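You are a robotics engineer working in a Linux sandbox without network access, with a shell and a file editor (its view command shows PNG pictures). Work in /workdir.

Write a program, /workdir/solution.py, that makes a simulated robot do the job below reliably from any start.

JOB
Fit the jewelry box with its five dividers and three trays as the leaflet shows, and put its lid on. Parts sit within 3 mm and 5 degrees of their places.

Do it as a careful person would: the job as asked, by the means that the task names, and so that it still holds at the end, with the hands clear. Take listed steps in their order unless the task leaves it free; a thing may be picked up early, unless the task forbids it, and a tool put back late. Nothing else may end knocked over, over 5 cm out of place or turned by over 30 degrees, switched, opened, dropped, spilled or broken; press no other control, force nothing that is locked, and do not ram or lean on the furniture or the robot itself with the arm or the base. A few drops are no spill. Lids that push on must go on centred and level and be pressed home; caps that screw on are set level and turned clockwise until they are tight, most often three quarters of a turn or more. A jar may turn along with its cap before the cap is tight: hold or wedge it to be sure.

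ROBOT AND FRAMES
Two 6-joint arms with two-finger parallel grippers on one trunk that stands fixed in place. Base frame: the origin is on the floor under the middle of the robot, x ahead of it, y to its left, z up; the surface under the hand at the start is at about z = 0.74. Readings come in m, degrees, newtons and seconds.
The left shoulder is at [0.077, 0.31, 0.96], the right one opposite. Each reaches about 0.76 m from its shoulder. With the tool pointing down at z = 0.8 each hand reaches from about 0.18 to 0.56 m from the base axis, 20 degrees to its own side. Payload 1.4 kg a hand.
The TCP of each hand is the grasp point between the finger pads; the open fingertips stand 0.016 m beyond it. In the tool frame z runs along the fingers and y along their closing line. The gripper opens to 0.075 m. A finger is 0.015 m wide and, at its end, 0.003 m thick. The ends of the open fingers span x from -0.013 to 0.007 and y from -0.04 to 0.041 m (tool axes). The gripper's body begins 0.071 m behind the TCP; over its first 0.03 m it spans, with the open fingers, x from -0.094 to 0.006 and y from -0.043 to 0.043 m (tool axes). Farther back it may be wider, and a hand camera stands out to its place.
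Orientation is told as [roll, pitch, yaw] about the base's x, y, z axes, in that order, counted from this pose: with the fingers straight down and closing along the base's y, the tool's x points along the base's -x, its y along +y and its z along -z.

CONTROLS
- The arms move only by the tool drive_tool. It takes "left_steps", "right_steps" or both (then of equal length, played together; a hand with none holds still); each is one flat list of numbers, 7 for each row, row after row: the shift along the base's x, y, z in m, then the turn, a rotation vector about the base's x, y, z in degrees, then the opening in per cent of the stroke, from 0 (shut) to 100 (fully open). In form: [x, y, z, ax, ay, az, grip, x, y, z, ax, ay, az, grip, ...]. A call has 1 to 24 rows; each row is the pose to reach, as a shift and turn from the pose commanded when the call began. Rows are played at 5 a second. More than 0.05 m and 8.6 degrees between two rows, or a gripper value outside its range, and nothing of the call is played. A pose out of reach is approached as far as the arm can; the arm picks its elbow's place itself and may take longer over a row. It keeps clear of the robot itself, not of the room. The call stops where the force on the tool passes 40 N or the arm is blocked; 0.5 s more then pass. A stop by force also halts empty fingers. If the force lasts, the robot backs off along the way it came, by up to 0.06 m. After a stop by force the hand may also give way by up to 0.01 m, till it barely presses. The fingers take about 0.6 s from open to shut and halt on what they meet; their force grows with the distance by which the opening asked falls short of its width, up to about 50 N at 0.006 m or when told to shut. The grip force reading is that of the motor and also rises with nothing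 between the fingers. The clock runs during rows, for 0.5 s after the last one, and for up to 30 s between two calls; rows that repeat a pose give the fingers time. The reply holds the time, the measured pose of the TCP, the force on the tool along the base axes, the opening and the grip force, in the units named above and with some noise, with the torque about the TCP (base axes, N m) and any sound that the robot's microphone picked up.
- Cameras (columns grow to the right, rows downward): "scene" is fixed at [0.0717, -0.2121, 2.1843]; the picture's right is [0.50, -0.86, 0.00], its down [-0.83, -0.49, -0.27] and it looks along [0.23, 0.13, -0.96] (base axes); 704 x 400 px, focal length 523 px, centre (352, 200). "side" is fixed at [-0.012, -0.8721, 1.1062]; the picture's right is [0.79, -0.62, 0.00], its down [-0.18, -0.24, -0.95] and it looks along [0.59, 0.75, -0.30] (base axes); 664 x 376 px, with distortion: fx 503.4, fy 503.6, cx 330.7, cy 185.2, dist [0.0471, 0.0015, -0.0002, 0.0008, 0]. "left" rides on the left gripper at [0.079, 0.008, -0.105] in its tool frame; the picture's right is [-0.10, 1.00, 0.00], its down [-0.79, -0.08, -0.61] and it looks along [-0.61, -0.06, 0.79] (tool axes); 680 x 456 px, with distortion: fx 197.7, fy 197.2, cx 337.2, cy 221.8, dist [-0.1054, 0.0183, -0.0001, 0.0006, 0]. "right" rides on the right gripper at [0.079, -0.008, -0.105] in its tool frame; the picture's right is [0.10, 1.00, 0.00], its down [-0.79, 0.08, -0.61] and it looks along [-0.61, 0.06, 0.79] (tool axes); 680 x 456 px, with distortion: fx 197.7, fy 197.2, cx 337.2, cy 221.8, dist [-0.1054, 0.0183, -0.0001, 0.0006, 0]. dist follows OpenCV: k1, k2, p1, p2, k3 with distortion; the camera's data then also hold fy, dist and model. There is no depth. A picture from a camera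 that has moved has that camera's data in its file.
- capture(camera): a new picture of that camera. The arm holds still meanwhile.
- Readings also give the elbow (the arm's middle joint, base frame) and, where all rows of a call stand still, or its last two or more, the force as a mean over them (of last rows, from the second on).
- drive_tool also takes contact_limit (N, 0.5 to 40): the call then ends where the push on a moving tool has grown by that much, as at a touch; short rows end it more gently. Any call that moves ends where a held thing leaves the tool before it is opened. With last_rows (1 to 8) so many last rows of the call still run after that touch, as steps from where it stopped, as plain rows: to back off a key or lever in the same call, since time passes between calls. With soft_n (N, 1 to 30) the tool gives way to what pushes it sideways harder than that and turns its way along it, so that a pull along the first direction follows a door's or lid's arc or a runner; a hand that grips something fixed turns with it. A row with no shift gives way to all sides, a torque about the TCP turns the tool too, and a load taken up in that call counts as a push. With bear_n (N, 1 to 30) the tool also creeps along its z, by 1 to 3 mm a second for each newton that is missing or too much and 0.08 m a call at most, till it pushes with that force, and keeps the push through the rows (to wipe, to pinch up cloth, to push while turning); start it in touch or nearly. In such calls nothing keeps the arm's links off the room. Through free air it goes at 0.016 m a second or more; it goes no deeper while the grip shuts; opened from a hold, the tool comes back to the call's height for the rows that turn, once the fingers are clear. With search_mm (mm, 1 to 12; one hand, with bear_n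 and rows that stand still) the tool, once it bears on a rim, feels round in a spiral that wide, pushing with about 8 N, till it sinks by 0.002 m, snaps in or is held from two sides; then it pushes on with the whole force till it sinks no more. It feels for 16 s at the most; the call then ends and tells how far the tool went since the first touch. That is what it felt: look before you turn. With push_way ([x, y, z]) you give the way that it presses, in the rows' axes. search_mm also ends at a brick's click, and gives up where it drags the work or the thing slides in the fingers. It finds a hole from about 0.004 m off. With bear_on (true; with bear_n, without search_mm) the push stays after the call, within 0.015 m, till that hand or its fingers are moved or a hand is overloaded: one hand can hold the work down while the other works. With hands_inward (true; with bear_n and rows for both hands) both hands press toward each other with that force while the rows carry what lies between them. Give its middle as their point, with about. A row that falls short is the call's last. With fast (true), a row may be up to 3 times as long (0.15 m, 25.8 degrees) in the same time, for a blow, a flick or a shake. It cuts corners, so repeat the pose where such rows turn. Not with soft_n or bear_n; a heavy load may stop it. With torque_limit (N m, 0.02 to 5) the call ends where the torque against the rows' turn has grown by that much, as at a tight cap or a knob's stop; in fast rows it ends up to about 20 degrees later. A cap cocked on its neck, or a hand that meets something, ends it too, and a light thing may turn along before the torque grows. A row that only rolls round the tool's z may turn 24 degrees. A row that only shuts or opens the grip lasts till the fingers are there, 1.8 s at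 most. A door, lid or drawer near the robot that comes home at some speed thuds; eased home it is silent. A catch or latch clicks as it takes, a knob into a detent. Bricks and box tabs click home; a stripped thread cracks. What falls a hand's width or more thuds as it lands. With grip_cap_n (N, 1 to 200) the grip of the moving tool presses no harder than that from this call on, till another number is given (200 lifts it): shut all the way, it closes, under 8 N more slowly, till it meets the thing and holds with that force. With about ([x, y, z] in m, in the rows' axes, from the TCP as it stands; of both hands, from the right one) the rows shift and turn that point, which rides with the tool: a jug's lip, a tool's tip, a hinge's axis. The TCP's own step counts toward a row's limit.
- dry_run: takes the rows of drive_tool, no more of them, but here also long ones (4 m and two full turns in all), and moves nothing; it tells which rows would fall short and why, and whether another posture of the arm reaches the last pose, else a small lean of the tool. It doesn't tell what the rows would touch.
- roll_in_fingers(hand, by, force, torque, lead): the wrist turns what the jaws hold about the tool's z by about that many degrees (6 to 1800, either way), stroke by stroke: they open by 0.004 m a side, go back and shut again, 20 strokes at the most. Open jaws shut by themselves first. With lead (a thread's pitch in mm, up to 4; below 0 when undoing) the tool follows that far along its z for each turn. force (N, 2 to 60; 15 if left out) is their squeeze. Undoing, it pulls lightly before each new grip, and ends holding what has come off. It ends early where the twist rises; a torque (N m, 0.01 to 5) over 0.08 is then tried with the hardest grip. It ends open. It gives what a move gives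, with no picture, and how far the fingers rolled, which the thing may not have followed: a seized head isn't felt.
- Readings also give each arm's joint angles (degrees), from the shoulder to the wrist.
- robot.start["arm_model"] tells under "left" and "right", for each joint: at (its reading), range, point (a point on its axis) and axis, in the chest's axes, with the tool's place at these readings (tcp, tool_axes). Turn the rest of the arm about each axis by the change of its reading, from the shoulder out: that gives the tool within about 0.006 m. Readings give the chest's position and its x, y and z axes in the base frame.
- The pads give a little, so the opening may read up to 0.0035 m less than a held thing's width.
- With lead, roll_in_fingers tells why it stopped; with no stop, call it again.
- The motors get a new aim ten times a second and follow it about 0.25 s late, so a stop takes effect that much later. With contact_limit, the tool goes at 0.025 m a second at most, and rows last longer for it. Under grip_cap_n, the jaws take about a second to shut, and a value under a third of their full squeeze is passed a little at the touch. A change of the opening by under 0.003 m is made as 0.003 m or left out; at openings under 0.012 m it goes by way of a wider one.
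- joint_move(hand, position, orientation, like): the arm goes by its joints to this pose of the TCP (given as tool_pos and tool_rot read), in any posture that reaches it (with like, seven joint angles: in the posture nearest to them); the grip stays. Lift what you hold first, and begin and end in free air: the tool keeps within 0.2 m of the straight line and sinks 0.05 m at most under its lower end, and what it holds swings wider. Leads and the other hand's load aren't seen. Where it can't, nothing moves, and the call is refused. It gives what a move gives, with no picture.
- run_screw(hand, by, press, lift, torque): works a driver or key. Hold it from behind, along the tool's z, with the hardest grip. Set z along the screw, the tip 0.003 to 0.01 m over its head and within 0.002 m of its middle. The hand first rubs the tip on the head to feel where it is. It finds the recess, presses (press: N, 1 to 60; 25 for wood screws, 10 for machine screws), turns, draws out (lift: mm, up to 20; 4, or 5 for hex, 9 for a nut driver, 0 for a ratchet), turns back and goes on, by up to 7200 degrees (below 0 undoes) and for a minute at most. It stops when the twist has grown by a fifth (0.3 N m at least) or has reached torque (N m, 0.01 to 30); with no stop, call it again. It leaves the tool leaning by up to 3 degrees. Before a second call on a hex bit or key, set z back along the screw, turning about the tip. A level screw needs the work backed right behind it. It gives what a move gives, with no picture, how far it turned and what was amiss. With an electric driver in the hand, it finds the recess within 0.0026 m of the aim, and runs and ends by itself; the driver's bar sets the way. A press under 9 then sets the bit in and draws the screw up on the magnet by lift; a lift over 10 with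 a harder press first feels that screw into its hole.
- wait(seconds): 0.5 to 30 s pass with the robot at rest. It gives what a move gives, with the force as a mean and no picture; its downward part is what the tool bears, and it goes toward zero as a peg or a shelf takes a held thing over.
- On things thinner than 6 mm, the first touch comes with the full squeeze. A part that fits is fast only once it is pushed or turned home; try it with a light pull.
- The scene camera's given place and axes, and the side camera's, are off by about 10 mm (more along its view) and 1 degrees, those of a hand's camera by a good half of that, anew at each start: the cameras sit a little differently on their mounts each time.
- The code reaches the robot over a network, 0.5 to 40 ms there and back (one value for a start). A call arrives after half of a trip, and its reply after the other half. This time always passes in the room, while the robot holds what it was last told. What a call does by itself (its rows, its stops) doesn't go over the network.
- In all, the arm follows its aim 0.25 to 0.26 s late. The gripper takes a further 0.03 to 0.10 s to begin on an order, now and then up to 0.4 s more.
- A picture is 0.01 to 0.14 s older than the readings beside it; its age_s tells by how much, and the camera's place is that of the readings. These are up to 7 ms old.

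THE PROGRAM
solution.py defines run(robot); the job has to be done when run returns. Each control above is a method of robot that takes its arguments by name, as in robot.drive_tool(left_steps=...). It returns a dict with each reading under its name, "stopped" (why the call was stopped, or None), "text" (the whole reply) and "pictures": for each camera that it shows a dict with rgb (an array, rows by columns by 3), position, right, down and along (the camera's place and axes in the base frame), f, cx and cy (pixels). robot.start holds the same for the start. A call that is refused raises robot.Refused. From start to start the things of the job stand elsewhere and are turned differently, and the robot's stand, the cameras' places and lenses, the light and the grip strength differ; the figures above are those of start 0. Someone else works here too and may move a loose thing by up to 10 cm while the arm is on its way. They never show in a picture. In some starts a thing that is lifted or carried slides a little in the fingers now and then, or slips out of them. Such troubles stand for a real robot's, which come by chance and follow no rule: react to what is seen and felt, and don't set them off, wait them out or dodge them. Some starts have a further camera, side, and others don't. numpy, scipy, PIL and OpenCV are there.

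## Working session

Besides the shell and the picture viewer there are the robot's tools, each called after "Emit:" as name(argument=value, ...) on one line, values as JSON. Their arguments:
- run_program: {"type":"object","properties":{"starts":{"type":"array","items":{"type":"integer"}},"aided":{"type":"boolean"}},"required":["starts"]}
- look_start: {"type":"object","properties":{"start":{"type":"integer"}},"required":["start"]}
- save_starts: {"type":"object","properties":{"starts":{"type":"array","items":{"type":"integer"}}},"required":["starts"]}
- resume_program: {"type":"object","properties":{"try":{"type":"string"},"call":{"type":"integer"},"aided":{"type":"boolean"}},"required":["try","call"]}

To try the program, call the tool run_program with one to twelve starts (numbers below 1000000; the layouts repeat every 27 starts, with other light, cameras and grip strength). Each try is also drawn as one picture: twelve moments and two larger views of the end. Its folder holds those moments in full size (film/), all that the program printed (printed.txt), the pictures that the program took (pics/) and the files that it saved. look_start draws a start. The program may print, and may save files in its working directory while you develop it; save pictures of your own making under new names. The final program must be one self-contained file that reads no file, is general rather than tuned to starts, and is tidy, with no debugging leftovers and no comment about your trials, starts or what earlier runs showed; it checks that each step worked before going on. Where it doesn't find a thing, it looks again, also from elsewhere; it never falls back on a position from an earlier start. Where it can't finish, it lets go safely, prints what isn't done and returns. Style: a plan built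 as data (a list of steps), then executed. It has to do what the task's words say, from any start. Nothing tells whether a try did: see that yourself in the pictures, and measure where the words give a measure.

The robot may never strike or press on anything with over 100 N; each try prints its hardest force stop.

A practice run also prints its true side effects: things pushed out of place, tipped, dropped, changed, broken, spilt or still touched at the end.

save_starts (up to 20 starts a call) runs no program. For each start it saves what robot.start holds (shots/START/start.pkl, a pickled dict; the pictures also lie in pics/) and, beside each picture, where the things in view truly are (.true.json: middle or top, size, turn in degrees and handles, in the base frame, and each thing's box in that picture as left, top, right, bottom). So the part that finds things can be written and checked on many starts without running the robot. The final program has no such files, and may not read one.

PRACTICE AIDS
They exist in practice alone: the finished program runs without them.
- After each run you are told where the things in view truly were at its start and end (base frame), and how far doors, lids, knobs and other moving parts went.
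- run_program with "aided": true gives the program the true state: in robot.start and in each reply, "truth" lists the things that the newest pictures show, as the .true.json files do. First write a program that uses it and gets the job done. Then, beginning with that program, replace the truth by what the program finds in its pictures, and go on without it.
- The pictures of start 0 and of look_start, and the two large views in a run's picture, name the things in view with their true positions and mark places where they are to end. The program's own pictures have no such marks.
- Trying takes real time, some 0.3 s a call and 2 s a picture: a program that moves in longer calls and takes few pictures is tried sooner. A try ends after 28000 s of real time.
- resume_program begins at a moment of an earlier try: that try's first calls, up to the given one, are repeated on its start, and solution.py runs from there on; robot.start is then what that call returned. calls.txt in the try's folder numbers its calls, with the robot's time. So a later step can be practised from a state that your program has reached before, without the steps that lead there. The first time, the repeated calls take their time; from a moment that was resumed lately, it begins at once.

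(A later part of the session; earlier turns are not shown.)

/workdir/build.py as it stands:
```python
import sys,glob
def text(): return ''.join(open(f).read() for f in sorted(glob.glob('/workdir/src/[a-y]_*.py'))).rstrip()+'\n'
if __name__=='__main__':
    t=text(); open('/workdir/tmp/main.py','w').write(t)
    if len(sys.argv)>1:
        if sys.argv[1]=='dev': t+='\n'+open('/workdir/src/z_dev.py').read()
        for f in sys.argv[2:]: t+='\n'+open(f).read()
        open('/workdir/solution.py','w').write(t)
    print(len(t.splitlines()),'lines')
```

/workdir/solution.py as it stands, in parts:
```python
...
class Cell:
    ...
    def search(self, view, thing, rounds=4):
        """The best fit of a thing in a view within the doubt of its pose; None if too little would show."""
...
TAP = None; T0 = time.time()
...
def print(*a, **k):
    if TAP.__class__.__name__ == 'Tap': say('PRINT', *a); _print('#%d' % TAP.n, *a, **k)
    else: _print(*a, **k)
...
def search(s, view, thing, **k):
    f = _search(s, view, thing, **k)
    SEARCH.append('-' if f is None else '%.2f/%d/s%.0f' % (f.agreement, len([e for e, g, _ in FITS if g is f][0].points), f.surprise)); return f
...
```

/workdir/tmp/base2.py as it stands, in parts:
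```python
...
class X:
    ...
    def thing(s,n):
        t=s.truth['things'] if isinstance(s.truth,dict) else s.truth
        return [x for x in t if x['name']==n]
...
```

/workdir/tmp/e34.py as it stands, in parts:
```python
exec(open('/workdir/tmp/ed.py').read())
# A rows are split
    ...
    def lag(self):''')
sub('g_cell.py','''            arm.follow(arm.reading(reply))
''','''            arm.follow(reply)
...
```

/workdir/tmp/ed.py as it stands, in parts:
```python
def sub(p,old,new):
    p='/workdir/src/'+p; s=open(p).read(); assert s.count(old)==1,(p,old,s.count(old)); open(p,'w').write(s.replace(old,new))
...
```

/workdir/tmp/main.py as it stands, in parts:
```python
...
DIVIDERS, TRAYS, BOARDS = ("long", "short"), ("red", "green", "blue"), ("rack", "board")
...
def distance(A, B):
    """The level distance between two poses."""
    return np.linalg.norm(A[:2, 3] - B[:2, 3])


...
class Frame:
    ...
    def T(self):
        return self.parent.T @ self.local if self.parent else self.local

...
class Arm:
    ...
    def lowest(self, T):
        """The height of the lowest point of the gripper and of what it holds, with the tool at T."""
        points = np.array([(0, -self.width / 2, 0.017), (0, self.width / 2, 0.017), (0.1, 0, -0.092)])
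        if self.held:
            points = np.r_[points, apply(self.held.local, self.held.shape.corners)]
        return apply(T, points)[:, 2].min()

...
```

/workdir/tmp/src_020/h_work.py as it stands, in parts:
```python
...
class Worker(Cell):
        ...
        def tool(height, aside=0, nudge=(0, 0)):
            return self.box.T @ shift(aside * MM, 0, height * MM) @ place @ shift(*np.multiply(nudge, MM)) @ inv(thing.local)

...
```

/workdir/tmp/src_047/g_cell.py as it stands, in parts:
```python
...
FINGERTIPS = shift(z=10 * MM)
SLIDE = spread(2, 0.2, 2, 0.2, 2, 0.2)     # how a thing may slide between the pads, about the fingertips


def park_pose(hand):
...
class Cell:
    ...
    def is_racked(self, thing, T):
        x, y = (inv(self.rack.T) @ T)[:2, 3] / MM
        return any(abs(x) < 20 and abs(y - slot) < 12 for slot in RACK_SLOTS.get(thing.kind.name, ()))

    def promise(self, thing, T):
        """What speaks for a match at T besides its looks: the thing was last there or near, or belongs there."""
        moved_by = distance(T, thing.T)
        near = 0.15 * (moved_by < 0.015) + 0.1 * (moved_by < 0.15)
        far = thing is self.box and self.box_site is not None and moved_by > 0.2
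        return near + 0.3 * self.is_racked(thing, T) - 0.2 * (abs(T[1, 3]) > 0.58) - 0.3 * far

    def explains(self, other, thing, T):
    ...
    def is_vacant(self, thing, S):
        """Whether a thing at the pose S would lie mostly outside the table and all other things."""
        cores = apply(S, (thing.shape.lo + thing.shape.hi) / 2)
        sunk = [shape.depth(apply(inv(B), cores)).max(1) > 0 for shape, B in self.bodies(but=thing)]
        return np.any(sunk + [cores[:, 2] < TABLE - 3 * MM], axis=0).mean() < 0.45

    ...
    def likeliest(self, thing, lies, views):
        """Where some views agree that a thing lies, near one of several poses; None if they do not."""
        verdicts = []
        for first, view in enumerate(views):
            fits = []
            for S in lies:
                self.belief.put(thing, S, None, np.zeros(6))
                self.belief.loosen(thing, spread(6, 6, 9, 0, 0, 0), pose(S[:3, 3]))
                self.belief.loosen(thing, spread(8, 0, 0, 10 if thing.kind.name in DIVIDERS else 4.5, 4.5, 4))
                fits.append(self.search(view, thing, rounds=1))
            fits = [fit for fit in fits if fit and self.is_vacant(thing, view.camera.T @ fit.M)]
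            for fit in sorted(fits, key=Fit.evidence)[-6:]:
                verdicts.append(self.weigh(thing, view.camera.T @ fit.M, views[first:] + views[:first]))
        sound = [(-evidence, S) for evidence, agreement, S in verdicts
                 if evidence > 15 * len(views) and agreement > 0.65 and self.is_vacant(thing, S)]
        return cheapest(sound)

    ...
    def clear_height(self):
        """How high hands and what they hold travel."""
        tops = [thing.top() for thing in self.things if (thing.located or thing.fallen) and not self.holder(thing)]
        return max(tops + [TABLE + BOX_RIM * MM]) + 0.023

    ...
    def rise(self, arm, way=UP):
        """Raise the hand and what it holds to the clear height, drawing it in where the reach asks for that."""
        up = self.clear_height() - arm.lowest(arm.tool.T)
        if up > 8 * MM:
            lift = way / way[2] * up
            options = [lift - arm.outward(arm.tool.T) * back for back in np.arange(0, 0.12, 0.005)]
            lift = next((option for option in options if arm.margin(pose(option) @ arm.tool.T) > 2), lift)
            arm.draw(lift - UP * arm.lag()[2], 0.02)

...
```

```bash
cd /workdir && cat > tmp/p_049.py <<'EOF'
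exec(open('/workdir/tmp/ed.py').read())
sub('g_cell.py','''        far = thing is self.box and self.box_site is not None and moved_by > 0.2
        return near + 0.3 * self.is_racked(thing, T) - 0.2 * (abs(T[1, 3]) > 0.58) - 0.3 * far
''','''        known = thing.located and self.box_site is not None and thing.kind.name in ("box", *DIVIDERS)
        fitting = 0.3 if self.is_racked(thing, T) else -0.3 * (known and moved_by > FARTHEST)
        return near + fitting - 0.2 * (abs(T[1, 3]) > 0.58)
''')
sub('g_cell.py','''        sound = [(-evidence, S) for evidence, agreement, S in verdicts
                 if evidence > 15 * len(views) and agreement > 0.65 and self.is_vacant(thing, S)]
''','''        sound = [(-evidence, S) for evidence, agreement, S in verdicts if evidence > 15 * len(views)
                 and agreement > 0.65 + 0.2 * (distance(S, thing.lost_at) > FARTHEST) and self.is_vacant(thing, S)]
''')
sub('g_cell.py','''     # how a thing may slide between the pads, about the fingertips
''','''     # how a thing may slide between the pads, about the fingertips
FARTHEST = 0.2      # a thing seldom turns up farther than this from where it was
''')
sub('g_cell.py','''        up = self.clear_height() - arm.lowest(arm.tool.T)
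''','''        droop = 0.04 * (arm.held is not None and not arm.grasp.upright)     # of a divider that is held by an end
        up = self.clear_height() + droop - arm.lowest(arm.tool.T)
''')
EOF
python tmp/p_049.py && diff -r src tmp/src_047; python build.py dev && timeout 550 python tmp/mock.py 1 2>&1 | tail -8
```

```text
diff -r src/g_cell.py tmp/src_047/g_cell.py
5d4
< FARTHEST = 0.2      # a thing seldom turns up farther than this from where it was
192,194c191,192
<         known = thing.located and self.box_site is not None and thing.kind.name in ("box", *DIVIDERS)
<         fitting = 0.3 if self.is_racked(thing, T) else -0.3 * (known and moved_by > FARTHEST)
<         return near + fitting - 0.2 * (abs(T[1, 3]) > 0.58)
---
>         far = thing is self.box and self.box_site is not None and moved_by > 0.2
>         return near + 0.3 * self.is_racked(thing, T) - 0.2 * (abs(T[1, 3]) > 0.58) - 0.3 * far
317,318c315,316
<         sound = [(-evidence, S) for evidence, agreement, S in verdicts if evidence > 15 * len(views)
<                  and agreement > 0.65 + 0.2 * (distance(S, thing.lost_at) > FARTHEST) and self.is_vacant(thing, S)]
---
>         sound = [(-evidence, S) for evidence, agreement, S in verdicts
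>                  if evidence > 15 * len(views) and agreement > 0.65 and self.is_vacant(thing, S)]
373,374c371
<         droop = 0.04 * (arm.held is not None and not arm.grasp.upright)     # of a divider that is held by an end
<         up = self.clear_height() + droop - arm.lowest(arm.tool.T)
---
>         up = self.clear_height() - arm.lowest(arm.tool.T)
2147 lines
#764 done
#764 end t=507 real=66
```

```bash
cd /workdir && cat src/a_geometry.py | head -60; cat tmp/x_drop.py; cat tmp/x_res.py
```

```text
"""Fit a jewelry box with its dividers and trays and put its lid on.

The scene camera finds the things roughly. Their edges in the hand cameras then
give their poses, which one Kalman filter keeps together with the errors of both
hands. Lengths are in metres, except in the tables of shapes and grips (mm).
"""
import functools
import itertools
from dataclasses import dataclass, replace

import cv2
import numpy as np
from scipy.spatial.transform import Rotation

MM, DEG = 1e-3, np.pi / 180
TABLE = 0.74
SIDE = {"left": 1, "right": -1}
UP = np.array([0, 0, 1.0])
DIVIDERS, TRAYS, BOARDS = ("long", "short"), ("red", "green", "blue"), ("rack", "board")


# ---------------------------------------------------------------- geometry

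def rot(vector):
    return Rotation.from_rotvec(vector).as_matrix()


def pose(p=(0, 0, 0), R=np.eye(3)):
    T = np.eye(4)
    T[:3, :3], T[:3, 3] = R, p
    return T


def shift(x=0.0, y=0.0, z=0.0):
    return pose((x, y, z))


def turn(axis, degrees):
    i, j = {"x": (1, 2), "y": (2, 0), "z": (0, 1)}[axis]
    T = np.eye(4)
    T[i, i] = T[j, j] = np.cos(degrees * DEG)
    T[j, i] = np.sin(degrees * DEG)
    T[i, j] = -T[j, i]
    return T


def flat(x, y, z, yaw):
    return shift(x, y, z) @ turn("z", yaw)


def yaw_of(T):
    return np.arctan2(T[1, 0], T[0, 0]) / DEG


def roll_of(T):
    return np.arctan2(T[2, 1], T[2, 2]) / DEG


def inv(T):
    return pose(-T[:3, :3].T @ T[:3, 3], T[:3, :3].T)
DROP = {'long': 0.25, 'short': 0.25, 'red': 0.35, 'green': 0.35, 'blue': 0.35, 'lid': 0.5}
_seat = Worker.seat; DROPPED = set(); RNG = np.random.default_rng()
def seat(s, arm, place, drift):
    t = arm.held
    if t.kind.name in DROP and t not in DROPPED and RNG.random() < DROP[t.kind.name]:
        DROPPED.add(t)
        goal = s.box.T @ shift(z=hover_height(t.kind)) @ place @ inv(t.local)
        aims = arm.sweep(goal, s.clear_height())
        k = int(RNG.uniform(0.0, 1.0) ** 2 * len(aims))
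        if s.clearance(arm, aims) < ARMS_APART: s.park(s.other(arm))
        if k: arm.play(aims[:k])
        P = arm.tool.T @ turn('x', RNG.uniform(-12, 12)) @ turn('y', RNG.uniform(-10, 10))
        if arm.margin(P) > 1: arm.glide(P)
        say('DROP', t.kind.name, k, 'of', len(aims), 'at', t.T[:3, 3] / MM)
        arm.set_opening(min(arm.width + 0.012, STROKE)); arm.draw(0.03 * UP - 0.02 * arm.outward(arm.tool.T), 0.02); arm.set_opening(0)
        raise Trouble('dropped on purpose')
    DROPPED.add(t)
    return _seat(s, arm, place, drift)
Worker.seat = seat
def _run(robot):
    import json
    at = np.array(robot.start['pictures']['scene']['position'])
    run_, n_, k_ = min((l.split() for l in open('/workdir/tmp/res.txt')), key=lambda l: np.linalg.norm(at - json.load(open(f'/workdir/runs/{l[0]}/pics/000_scene.json' if os.path.exists(f'/workdir/runs/{l[0]}/pics/000_scene.json') else sorted(__import__('glob').glob(f'/workdir/runs/{l[0]}/pics/*_scene.json'))[0]))['position']))
    TAP.n = int(n_)
    w = Load(open(f'/workdir/runs/{run_}/snap/snap_{int(n_):04d}.pkl', 'rb')).load(); WORKER[0] = w
    w.lid = w.things[-1]
    for t in w.things:
        t.__dict__.setdefault('troubles', 0)
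    w.shoot(*w.arms)
    left = list(PLAN[int(k_):])
    try: w.recover()
    except Trouble as e: print(e)
    while left and carry_out(w, *left[0]): left.pop(0)
    carry_out(w, "clear the hands", Worker.finish, ())
    print("not done: " + "; ".join(step[0] for step in left) if left else "done")
```

```bash
cd /workdir && sed -n 60,160p src/a_geometry.py; cat src/c_vision.py
```

```text
    return pose(-T[:3, :3].T @ T[:3, 3], T[:3, :3].T)


def apply(T, points):
    return points @ T[:3, :3].T + T[:3, 3]


def as_pose(step):
    return pose(step[:3], rot(step[3:]))


def as_step(T):
    return np.r_[T[:3, 3], Rotation.from_matrix(T[:3, :3]).as_rotvec()]


def between(A, B):
    """Shift and rotation vector from pose A to pose B, in the axes that both are given in."""
    return as_step(pose(B[:3, 3] - A[:3, 3], B[:3, :3] @ A[:3, :3].T))


def distance(A, B):
    """The level distance between two poses."""
    return np.linalg.norm(A[:2, 3] - B[:2, 3])


def is_near(A, B):
    """Whether two level poses are much the same, either way round."""
    return distance(A, B) < 0.011 and abs(A[:3, 0] @ B[:3, 0]) > np.cos(5 * DEG)


def moved(T, step):
    return pose(T[:3, 3] + step[:3], rot(step[3:]) @ T[:3, :3])


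def carry_over(X):
    """The matrix that turns a small step about the axes of the pose X into one about the axes that X is given in."""
    R = X[:3, :3]
    return np.block([[R, np.cross(X[:3, 3], R.T).T], [0 * R, R]])


def spread(*values):
    """Standard deviations of a pose from three values in mm and three in degrees."""
    return np.array(values) * np.repeat([MM, DEG], 3)


def unit(vectors):
    return vectors / (np.linalg.norm(vectors, axis=-1, keepdims=True) + 1e-12)


def cheapest(options):
    """The choice that costs least among (cost, choice) pairs; None if there are none."""
    return min(options, key=lambda option: option[0], default=(0, None))[1]


DOWN = turn("y", 180)
HALF_TURNS = (np.eye(4), turn("z", 180))


# ---------------------------------------------------------------- kinematics

UPPER_ARM, FOREARM, WRIST = 0.264, np.array([-0.06, 0, 0.245]), 0.074
TOOL = np.array([0.044, 0, 0.1663])
JOINT_RANGE = np.array([[-145, -85, 5, -85, 5, -115], [170, 115, 172, 85, 175, 115]])


def joints_for(hand, T):
    """Joint angles for a tool pose, and the margin (degrees) to the nearest limit of reach."""
    side = SIDE[hand]
    wrist = T[:3, 3] - T[:3, :3] @ TOOL - [0.06, 0.3 * side, 0.96]
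    azimuth = np.arctan2(wrist[1], wrist[0])
    R = turn("z", -azimuth / DEG)[:3, :3] @ T[:3, :3]
    pitch = np.arctan2(R[0, 2], R[2, 2]) % (2 * np.pi)
    out = np.hypot(*wrist[:2]) - 0.02 - WRIST * np.sin(pitch)
    up = wrist[2] - WRIST * np.cos(pitch)
    fore = np.linalg.norm(FOREARM)
    cosine = (out ** 2 + up ** 2 - UPPER_ARM ** 2 - fore ** 2) / (2 * UPPER_ARM * fore)
    bend = np.arccos(np.clip(cosine, -1, 1))
    shoulder = np.arctan2(out, up) - np.arctan2(fore * np.sin(bend), UPPER_ARM + fore * np.cos(bend))
    elbow = bend + np.arctan2(-FOREARM[0], FOREARM[2])
    q = np.array([-side * azimuth, shoulder, elbow, pitch - shoulder - elbow,
                  np.pi / 2 + side * np.arcsin(np.clip(R[1, 2], -1, 1)),
                  -side * np.arctan2(R[1, 0], R[1, 1])]) / DEG
    return q, min((q - JOINT_RANGE[0]).min(), (JOINT_RANGE[1] - q).min(), (0.985 - cosine) * 120)


def tool_at(hand, q):
    side = SIDE[hand]
    T = shift(0.06, 0.3 * side, 0.96) @ turn("z", -side * q[0]) @ shift(x=0.02)
    T = T @ turn("y", q[1]) @ shift(z=UPPER_ARM) @ turn("y", q[2]) @ pose(FOREARM)
    T = T @ turn("y", q[3]) @ shift(z=WRIST)
    return T @ turn("x", -side * (q[4] - 90)) @ turn("z", -side * q[5]) @ pose(TOOL)


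def within_limits(hand, T):
    """The pose T, or one near it that keeps all joints inside their ranges."""
    return tool_at(hand, joints_for(hand, T)[0].clip(JOINT_RANGE[0] + 0.5, JOINT_RANGE[1] - 0.5))


# ---------------------------------------------------------------- what is known

class Frame:
    """A pose, given in that of a parent frame or in the base frame."""

    def __init__(self, local=np.eye(4), parent=None):
        self.local, self.parent = local, parent

    @property
    def T(self):
        return self.parent.T @ self.local if self.parent else self.local

    def chain(self):
        return [self] + (self.parent.chain() if self.parent else [])


class Belief:
    """The joint uncertainty of frames, each about its own axes."""

    def __init__(self):
        self.slots, self.P = {}, np.zeros((0, 0))

    def reset(self, frame, sigma):
        if frame not in self.slots:
            self.slots[frame] = slice(len(self.P), len(self.P) + 6)
            self.P = np.pad(self.P, (0, 6))
        self.P[self.slots[frame]] = self.P[:, self.slots[frame]] = 0
        self.loosen(frame, sigma)

    def put(self, frame, T, parent, sigma):
        frame.local, frame.parent = inv(parent.T) @ T if parent else T, parent
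        self.reset(frame, sigma)

    def loosen(self, frame, sigma, about=None):
        """Add doubt about the frame's own axes, or about those of another pose."""
        root = np.diag(sigma) if about is None else carry_over(inv(frame.T) @ about) * sigma
        self.P[self.slots[frame], self.slots[frame]] += root @ root.T

    def lever(self, frame, seen_from):
        """How the errors of all frames move one frame as seen from another."""
        A = np.zeros((6, len(self.P)))
        for sign, chain in ((1, frame.chain()), (-1, seen_from.chain())):
            for link in filter(self.slots.get, chain):
                A[:, self.slots[link]] += sign * carry_over(inv(frame.T) @ link.T)
        return A

    def doubt(self, frame, seen_from):
        A = self.lever(frame, seen_from)
        return A @ self.P @ A.T + np.diag(spread(0.2, 0.2, 0.2, 0.15, 0.15, 0.15) ** 2)

    def learn(self, frame, seen_from, seen, information):
        """Take in the best estimate of one frame's pose in another, and the information behind it."""
        A, S = self.lever(frame, seen_from), self.doubt(frame, seen_from)
        own, before = A @ self.P @ A.T + 1e-12 * np.eye(6), inv(seen_from.T) @ frame.T
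        goal = before @ as_pose(own @ np.linalg.solve(S, as_step(inv(before) @ seen)))
        for _ in range(3):
            rest = as_step(inv(frame.T) @ seen_from.T @ goal)
            change = self.P @ A.T @ np.linalg.solve(own, rest)
            for link, slot in self.slots.items():
                link.local = link.local @ as_pose(change[slot])
        self.P -= self.P @ A.T @ np.linalg.solve(information @ S + np.eye(6), information) @ A @ self.P
        self.P = (self.P + self.P.T) / 2


# ---------------------------------------------------------------- pictures

FEATURES = np.array([[1 / 3, 1 / 3, 1 / 3], [1, 0, -1], [-0.5, 1, -0.5]], np.float32)
FEATURE_WEIGHTS = np.array([1, 1.3, 1.3], np.float32)
DARK = 0.004
HIGHLIGHTS = 0.35   # how much the cameras compress bright tones
RANDOM = np.random.default_rng(0)


def sample(image, pixels, mode=cv2.INTER_LINEAR):
    pixels = np.ascontiguousarray(pixels, np.float32)
    return cv2.remap(image, pixels, None, mode, borderMode=cv2.BORDER_REPLICATE)


class View:
    """A picture with its lens, the frame of its camera and the pixels that no gripper covers."""

    def __init__(self, picture, camera):
        self.camera, self.height, self.width = camera, *picture["rgb"].shape[:2]
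        self.intruders = []     # (shape, frame) of the other hand
        self.white = None       # the table's colour
        self.focal = np.array([picture["f"], picture.get("fy", picture["f"])])
        self.centre = np.array([picture["cx"], picture["cy"]]) - 0.5
        self.dist = picture.get("dist", np.zeros(5))
        light = (picture["rgb"].astype(np.float32) / 255) ** 2.2
        self.features = np.log(cv2.GaussianBlur(light, (0, 0), 0.6) + DARK) @ FEATURES.T
        self.light = cv2.GaussianBlur(light / (1 - HIGHLIGHTS * light), (0, 0), 0.6)
        self.free = np.zeros((self.height, self.width), np.uint8)
        self.free[4:-4, 4:-4] = 1
        smooth = cv2.GaussianBlur(self.features * FEATURE_WEIGHTS, (0, 0), 1.0)
        slopes = np.dstack([cv2.Sobel(smooth, cv2.CV_32F, *d) / 8 for d in ((1, 0), (0, 1))])
        self.slopes = slopes / (np.linalg.norm(slopes, axis=2, keepdims=True) + 0.08)

    def pixels(self, points):
        """Where points of the camera's frame show."""
        depth = np.maximum(points[..., 2], 1e-3)
        x, y = points[..., 0] / depth, points[..., 1] / depth
        k1, k2, p1, p2, k3 = self.dist
        r = np.minimum(x * x + y * y, 9)
        gain = 1 + r * (k1 + r * (k2 + r * k3))
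        bent = [x * gain + 2 * p1 * x * y + p2 * (r + 2 * x * x), y * gain + p1 * (r + 2 * y * y) + 2 * p2 * x * y]
        return np.stack(bent, -1) * self.focal + self.centre

    def shows(self, pixels):
        column, row = np.moveaxis(np.clip(np.rint(pixels), 0, [self.width - 1, self.height - 1]).astype(int), -1, 0)
        return self.free[row, column] > 0

    def cover(self, shape, M):
        """Mark the pixels behind a shape whose pose in the camera's frame is M."""
        mask = np.zeros_like(self.free)
        for lo, hi in zip(shape.lo, shape.hi):
            points = apply(M, np.array(list(itertools.product(*np.linspace(lo, hi, 4).T))))
            pixels = self.pixels(points[points[:, 2] > 0.01])
            if len(pixels) > 2:
                cv2.fillConvexPoly(mask, cv2.convexHull(np.rint(pixels).astype(np.int32)), 1)
        self.free[cv2.dilate(mask, np.ones((5, 5))) > 0] = 0

    def motion(self, M, points):
        """The pixels of a body's points, and how they move with the six freedoms of its pose M."""
        pixels = self.pixels(apply(M, points))
        slide = np.stack([self.pixels(apply(M, points + 1e-5 * axis)) - pixels for axis in np.eye(3)], -1) / 1e-5
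        return pixels, np.concatenate([slide, np.cross(points[:, None], slide)], -1)


@dataclass
class Edges:
    """Edge samples of a body, with the step of colour that is expected along each one's way across."""
    points: np.ndarray
    along: np.ndarray
    across: np.ndarray
    contrast: np.ndarray
    plainness: np.ndarray   # how surely each one shows; faint ones vanish in shadows

    def pick(self, which):
        return Edges(*(part[which] for part in vars(self).values()))

    def project(self, view, M):
        pixels, motion = view.motion(M, self.points)
        along, across = (np.einsum("nij,nj->ni", motion[..., :3], way) for way in (self.along, self.across))
        normals = unit(along[:, ::-1] * [-1, 1])
        return pixels, normals * np.sign((normals * across).sum(1))[:, None], motion


def visible_edges(view, camera, shape, T, bodies):
    """The edges of a shape that stand clear in a view of the bodies, a list of (shape, pose), from a camera pose."""
    eye, points = camera[:3, 3], apply(T, shape.points)
    sight = unit(points - eye)
    keep = view.shows(view.pixels(apply(inv(camera), points))) & (sight @ camera[:3, 2] > 0.35)
    keep &= abs((sight * (shape.along @ T[:3, :3].T)).sum(1)) < 0.96
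    keep = np.flatnonzero(keep)
    sight, length = sight[keep], np.linalg.norm(points[keep] - eye, axis=1)
    across = unit(np.cross(sight, shape.along[keep] @ T[:3, :3].T))
    rays = (sight + np.multiply.outer([-2.2, -0.02, 0.02, 2.2], across) / view.focal[0]).reshape(-1, 3)
    reach = np.where(rays[:, 2] < -1e-3, (TABLE - 1e-3 - eye[2]) / np.minimum(rays[:, 2], -1e-3), np.inf)
    paint, upright = np.zeros((2, len(rays)), int)
    for body, pose_of_body in bodies:
        hit = body.cast(pose_of_body, eye, rays)
        nearer = hit[0] < reach
        reach[nearer], paint[nearer], upright[nearer] = (part[nearer] for part in hit)
    reach, paint, colour = reach.reshape(4, -1), paint.reshape(4, -1), COLOURS[paint, upright].reshape(4, -1, 3)
    contrast = (colour[2] - colour[1]) * FEATURE_WEIGHTS
    clear = (abs(reach[1:3].min(0) - length) < 1.5 * MM) & (paint != PAINT["robot"]).all(0)
    clear &= np.linalg.norm(contrast, axis=1) > 0.5
    clear &= np.linalg.norm(colour[[0, 3]] - colour[[1, 2]], axis=2).max(0) < 0.5
    overhead = points[keep] + np.multiply.outer([0.008, 0.02, 0.032], UP)[:, None]
    for body, pose_of_body in bodies:
        if body is not shape:   # a crease shows by the light from above, so not under a roof
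            clear &= (paint[1] != paint[2]) | (body.depth(apply(inv(pose_of_body), overhead)).max((0, 2)) < -2 * MM)
    across = across @ T[:3, :3]
    plainness = np.minimum((contrast ** 2).sum(1) / 4, 1)
    return Edges(shape.rounded(keep, across), shape.along[keep], across, unit(contrast), plainness).pick(clear)


def guesses(view, edges, M, doubt, count=4):
    """A few unlike poses around M at which the picture's slopes agree with the edges."""
    edges = edges.pick(RANDOM.permutation(len(edges.points))[:130])
    pixels, normals, motion = edges.project(view, M)
    pattern = (normals[:, :, None] * edges.contrast[:, None]).reshape(-1, 6).astype(np.float32)
    root = np.linalg.cholesky(doubt)
    motion = motion.reshape(-1, 6) @ root
    sizes, ways = np.linalg.svd(motion / len(pixels) ** 0.5, full_matrices=False)[1:]
    slopes = (view.slopes * view.free[..., None]).reshape(-1, 6)
    trials = RANDOM.normal(0, 1.3, (int(np.clip(60 * np.prod(np.maximum(sizes / 1.3, 1)), 200, 12000)), 6))
    for blur in (2.5, 1.5, 0.8, 0):
        spots = np.rint(pixels + (trials @ ways @ motion.T).reshape(len(trials), -1, 2)).astype(int)
        index = spots[..., 1].clip(0, view.height - 1) * view.width + spots[..., 0].clip(0, view.width - 1)
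        scores = np.einsum("tnc,nc->t", slopes[index], pattern) / len(pixels) - 0.004 * (trials ** 2).sum(1)
        best, trials = [], trials[np.argsort(-scores)]
        while len(trials) and len(best) < (24 if blur else count):
            best.append(trials[0])
            trials = trials[np.linalg.norm((trials - trials[0]) * sizes, axis=1) > 2.5]
        noise = RANDOM.normal(0, 1, (60, len(best), 6)) * np.minimum(0.6 * blur / (sizes + 1e-9), 0.7)
        trials = np.concatenate([best, (best + noise).reshape(-1, 6)])
    return [M @ as_pose(root @ ways.T @ trial) for trial in best]


def edge_offsets(view, edges, pixels, normals, reach):
    """For each sample the distance along its normal to the likeliest edge, and a weight for it."""
    steps = np.arange(-reach - 1, reach + 1.1, 0.5)
    profile = pixels[:, None] + steps[:, None] * normals[:, None]
    aside = (normals[:, ::-1] * [-0.8, 0.8])[:, None]
    light = sum(sample(view.light, profile + k * aside, cv2.INTER_CUBIC) for k in (-1, 0, 1)).clip(0) / 3 + DARK
    mix = ((edges.contrast * FEATURE_WEIGHTS) @ FEATURES)[:, None]
    strength = ((np.log(light[:, 2:]) - np.log(light[:, :-2])) * mix).sum(2)[:, 1:-1]
    light = light ** 0.78    # a blurred step is most nearly even in this measure
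    slope = ((light[:, 2:] - light[:, :-2]) / light.mean(1, keepdims=True) * mix).sum(2)
    before, here, after, steps = slope[:, :-2], slope[:, 1:-1], slope[:, 2:], steps[2:-2]
    peaks = (here >= before) & (here > after) & (strength > 0.06)
    score = peaks * np.sqrt(abs(strength)) * np.exp(-0.5 * (steps / (0.6 * reach)) ** 2)
    at = np.arange(len(pixels)), score.argmax(1)
    bend = np.minimum(before[at] - 2 * here[at] + after[at], -1e-9)
    offsets = steps[at[1]] + np.clip(0.25 * (before[at] - after[at]) / bend, -0.5, 0.5)
    return offsets, peaks[at] * np.minimum(strength[at] / 0.25, 1) * view.shows(pixels)


def adjust(M, expected, doubt, rows, misses, weights):
    """One step of least squares on a pose; gives the pose and the information in the measurements."""
    information, prior = rows.T @ (rows * weights[:, None]), np.linalg.inv(doubt)
    pull = rows.T @ (weights * misses) - prior @ as_step(inv(expected) @ M)
    return M @ as_pose(np.linalg.solve(information + prior, pull)), information


@dataclass
class Fit:
    M: np.ndarray
    information: np.ndarray
    agreement: float
    surprise: float
    extent: int   # how many edge samples it rests on

    def merit(self):
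        return self.agreement - 0.004 * self.surprise

    def evidence(self):
        """How much it speaks for its pose, against one that shows other edges."""
        return self.extent * (self.merit() - 0.67)


def refine(view, edges, M, expected, doubt):
    for reach in (3.5, 3, 2.5, 2, 2, 1.5, 1.5):
        pixels, normals, motion = edges.project(view, M)
        offsets, weights = edge_offsets(view, edges, pixels, normals, reach)
        rows = np.einsum("ni,nij->nj", normals, motion)
        weights = weights / (1 + (offsets / (0.33 * reach)) ** 2) / max(1, len(offsets) / 100)
        M, information = adjust(M, expected, doubt, rows, offsets, weights)
    away = as_step(inv(expected) @ M)
    found = (weights > 0) & (abs(offsets) < 0.8)
    # Glare can make dark wood lighter than its background; its hue stays.
    offsets, weights = edge_offsets(view, replace(edges, contrast=edges.contrast * [-1, 1, 1]), pixels, normals, 1.5)
    found |= (weights > 0.7) & (abs(offsets) < 0.8) & (abs(edges.contrast[:, 0]) < 0.7)
    shown = max(edges.plainness @ view.shows(pixels), 0.7 * edges.plainness.sum())
    return Fit(M, information, edges.plainness @ found / shown, away @ np.linalg.solve(doubt, away), len(found))


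def fit_edges(view, edges, expected, doubt, around=None):
    """The best fit of edges to a view, sought in the whole range of doubt or closer around a pose."""
    if around is None:
        starts = guesses(view, edges, expected, doubt)
    else:
        starts = [around] + guesses(view, edges, around, doubt / 9)
    return max((refine(view, edges, M, expected, doubt) for M in starts), key=Fit.merit)


def finger_edges(width):
    points, along, across = [], [], []
    for (corners, outward), side in itertools.product(FINGER_OUTLINE, (-1, 1)):
        corners = (np.array(corners) * MM + [0, width / 2, 0]) * [1, side, 1]
        for a, b in zip(corners, corners[1:]):
            count = max(1, int(np.linalg.norm(b - a) / (2.5 * MM)))
            points += [a + (b - a) * (k + 0.5) / count for k in range(count)]
            along += [unit(b - a)] * count
            across += [np.multiply(outward, [1, side, 1])] * count
    return Edges(*map(np.array, (points, along, across, [(1.0, 0, 0)] * len(points))), np.ones(len(points)))


def camera_pose(picture):
    axes = np.array([picture["right"], picture["down"], picture["along"]], float).T
    return pose(picture["position"], Rotation.from_matrix(axes).as_matrix())


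def camera_mount(picture, told, width):
    """The told pose of a hand's camera in its tool frame, corrected by where the open fingers show."""
    root = carry_over(told) * spread(5, 5, 5, 0.2, 0.2, 0.2)
    fit = fit_edges(View(picture, None), finger_edges(width), inv(told), root @ root.T)
    return inv(fit.M), fit.agreement
```

```bash
cd /workdir && python build.py final && cp solution.py tmp/final_049.py && rm -rf tmp/src_049 && cp -r src tmp/src_049 && python -c "
import ast,sys
s=open('solution.py').read(); t=ast.parse(s)
print(max(map(len,s.splitlines())))
import re
print([l for l in s.splitlines() if re.search(r'open\(|pickle|truth|TAP|say\(|trial|start [0-9]',l)])
names=[n.name for n in ast.walk(t) if isinstance(n,(ast.FunctionDef,ast.ClassDef))]
print([n for n in names if len(re.findall(r'\b'+n+r'\b',s))<2])
"; python -m pyflakes solution.py 2>&1 | head
```

```text
2012 lines
120
['    trials = RANDOM.normal(0, 1.3, (int(np.clip(60 * np.prod(np.maximum(sizes / 1.3, 1)), 200, 12000)), 6))', '        spots = np.rint(pixels + (trials @ ways @ motion.T).reshape(len(trials), -1, 2)).astype(int)', '        scores = np.einsum("tnc,nc->t", slopes[index], pattern) / len(pixels) - 0.004 * (trials ** 2).sum(1)', '        best, trials = [], trials[np.argsort(-scores)]', '        while len(trials) and len(best) < (24 if blur else count):', '            best.append(trials[0])', '            trials = trials[np.linalg.norm((trials - trials[0]) * sizes, axis=1) > 2.5]', '        trials = np.concatenate([best, (best + noise).reshape(-1, 6)])', '    return [M @ as_pose(root @ ways.T @ trial) for trial in best]', '        def is_open(P):', '        best = next((P for _, P in sorted(options, key=lambda option: -option[0]) if is_open(P)), None)']
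['run']
python3.13: No module named pyflakes
```

```bash
cd /workdir && sed -i 's/\btrials\b/draws/g; s/\btrial\b/draw/g' src/c_vision.py && grep -n "draw" src/c_vision.py && python build.py dev && timeout 300 python tmp/mock.py 2 2>&1 | tail -2 && python build.py final && cp solution.py tmp/final_049.py && rm -rf tmp/src_049 && cp -r src tmp/src_049 && tail -5 solution.py
```

```text
187:    draws = RANDOM.normal(0, 1.3, (int(np.clip(60 * np.prod(np.maximum(sizes / 1.3, 1)), 200, 12000)), 6))
189:        spots = np.rint(pixels + (draws @ ways @ motion.T).reshape(len(draws), -1, 2)).astype(int)
191:        scores = np.einsum("tnc,nc->t", slopes[index], pattern) / len(pixels) - 0.004 * (draws ** 2).sum(1)
192:        best, draws = [], draws[np.argsort(-scores)]
193:        while len(draws) and len(best) < (24 if blur else count):
194:            best.append(draws[0])
195:            draws = draws[np.linalg.norm((draws - draws[0]) * sizes, axis=1) > 2.5]
197:        draws = np.concatenate([best, (best + noise).reshape(-1, 6)])
198:    return [M @ as_pose(root @ ways.T @ draw) for draw in best]
2147 lines
#822 done
#822 end t=575 real=75
2012 lines
    worker, left = Worker(robot), list(PLAN)
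    while left and carry_out(worker, *left[0]):
        left.pop(0)
    carry_out(worker, "clear the hands", Worker.finish, ())
    print("not done: " + "; ".join(step[0] for step in left) if left else "done")
```

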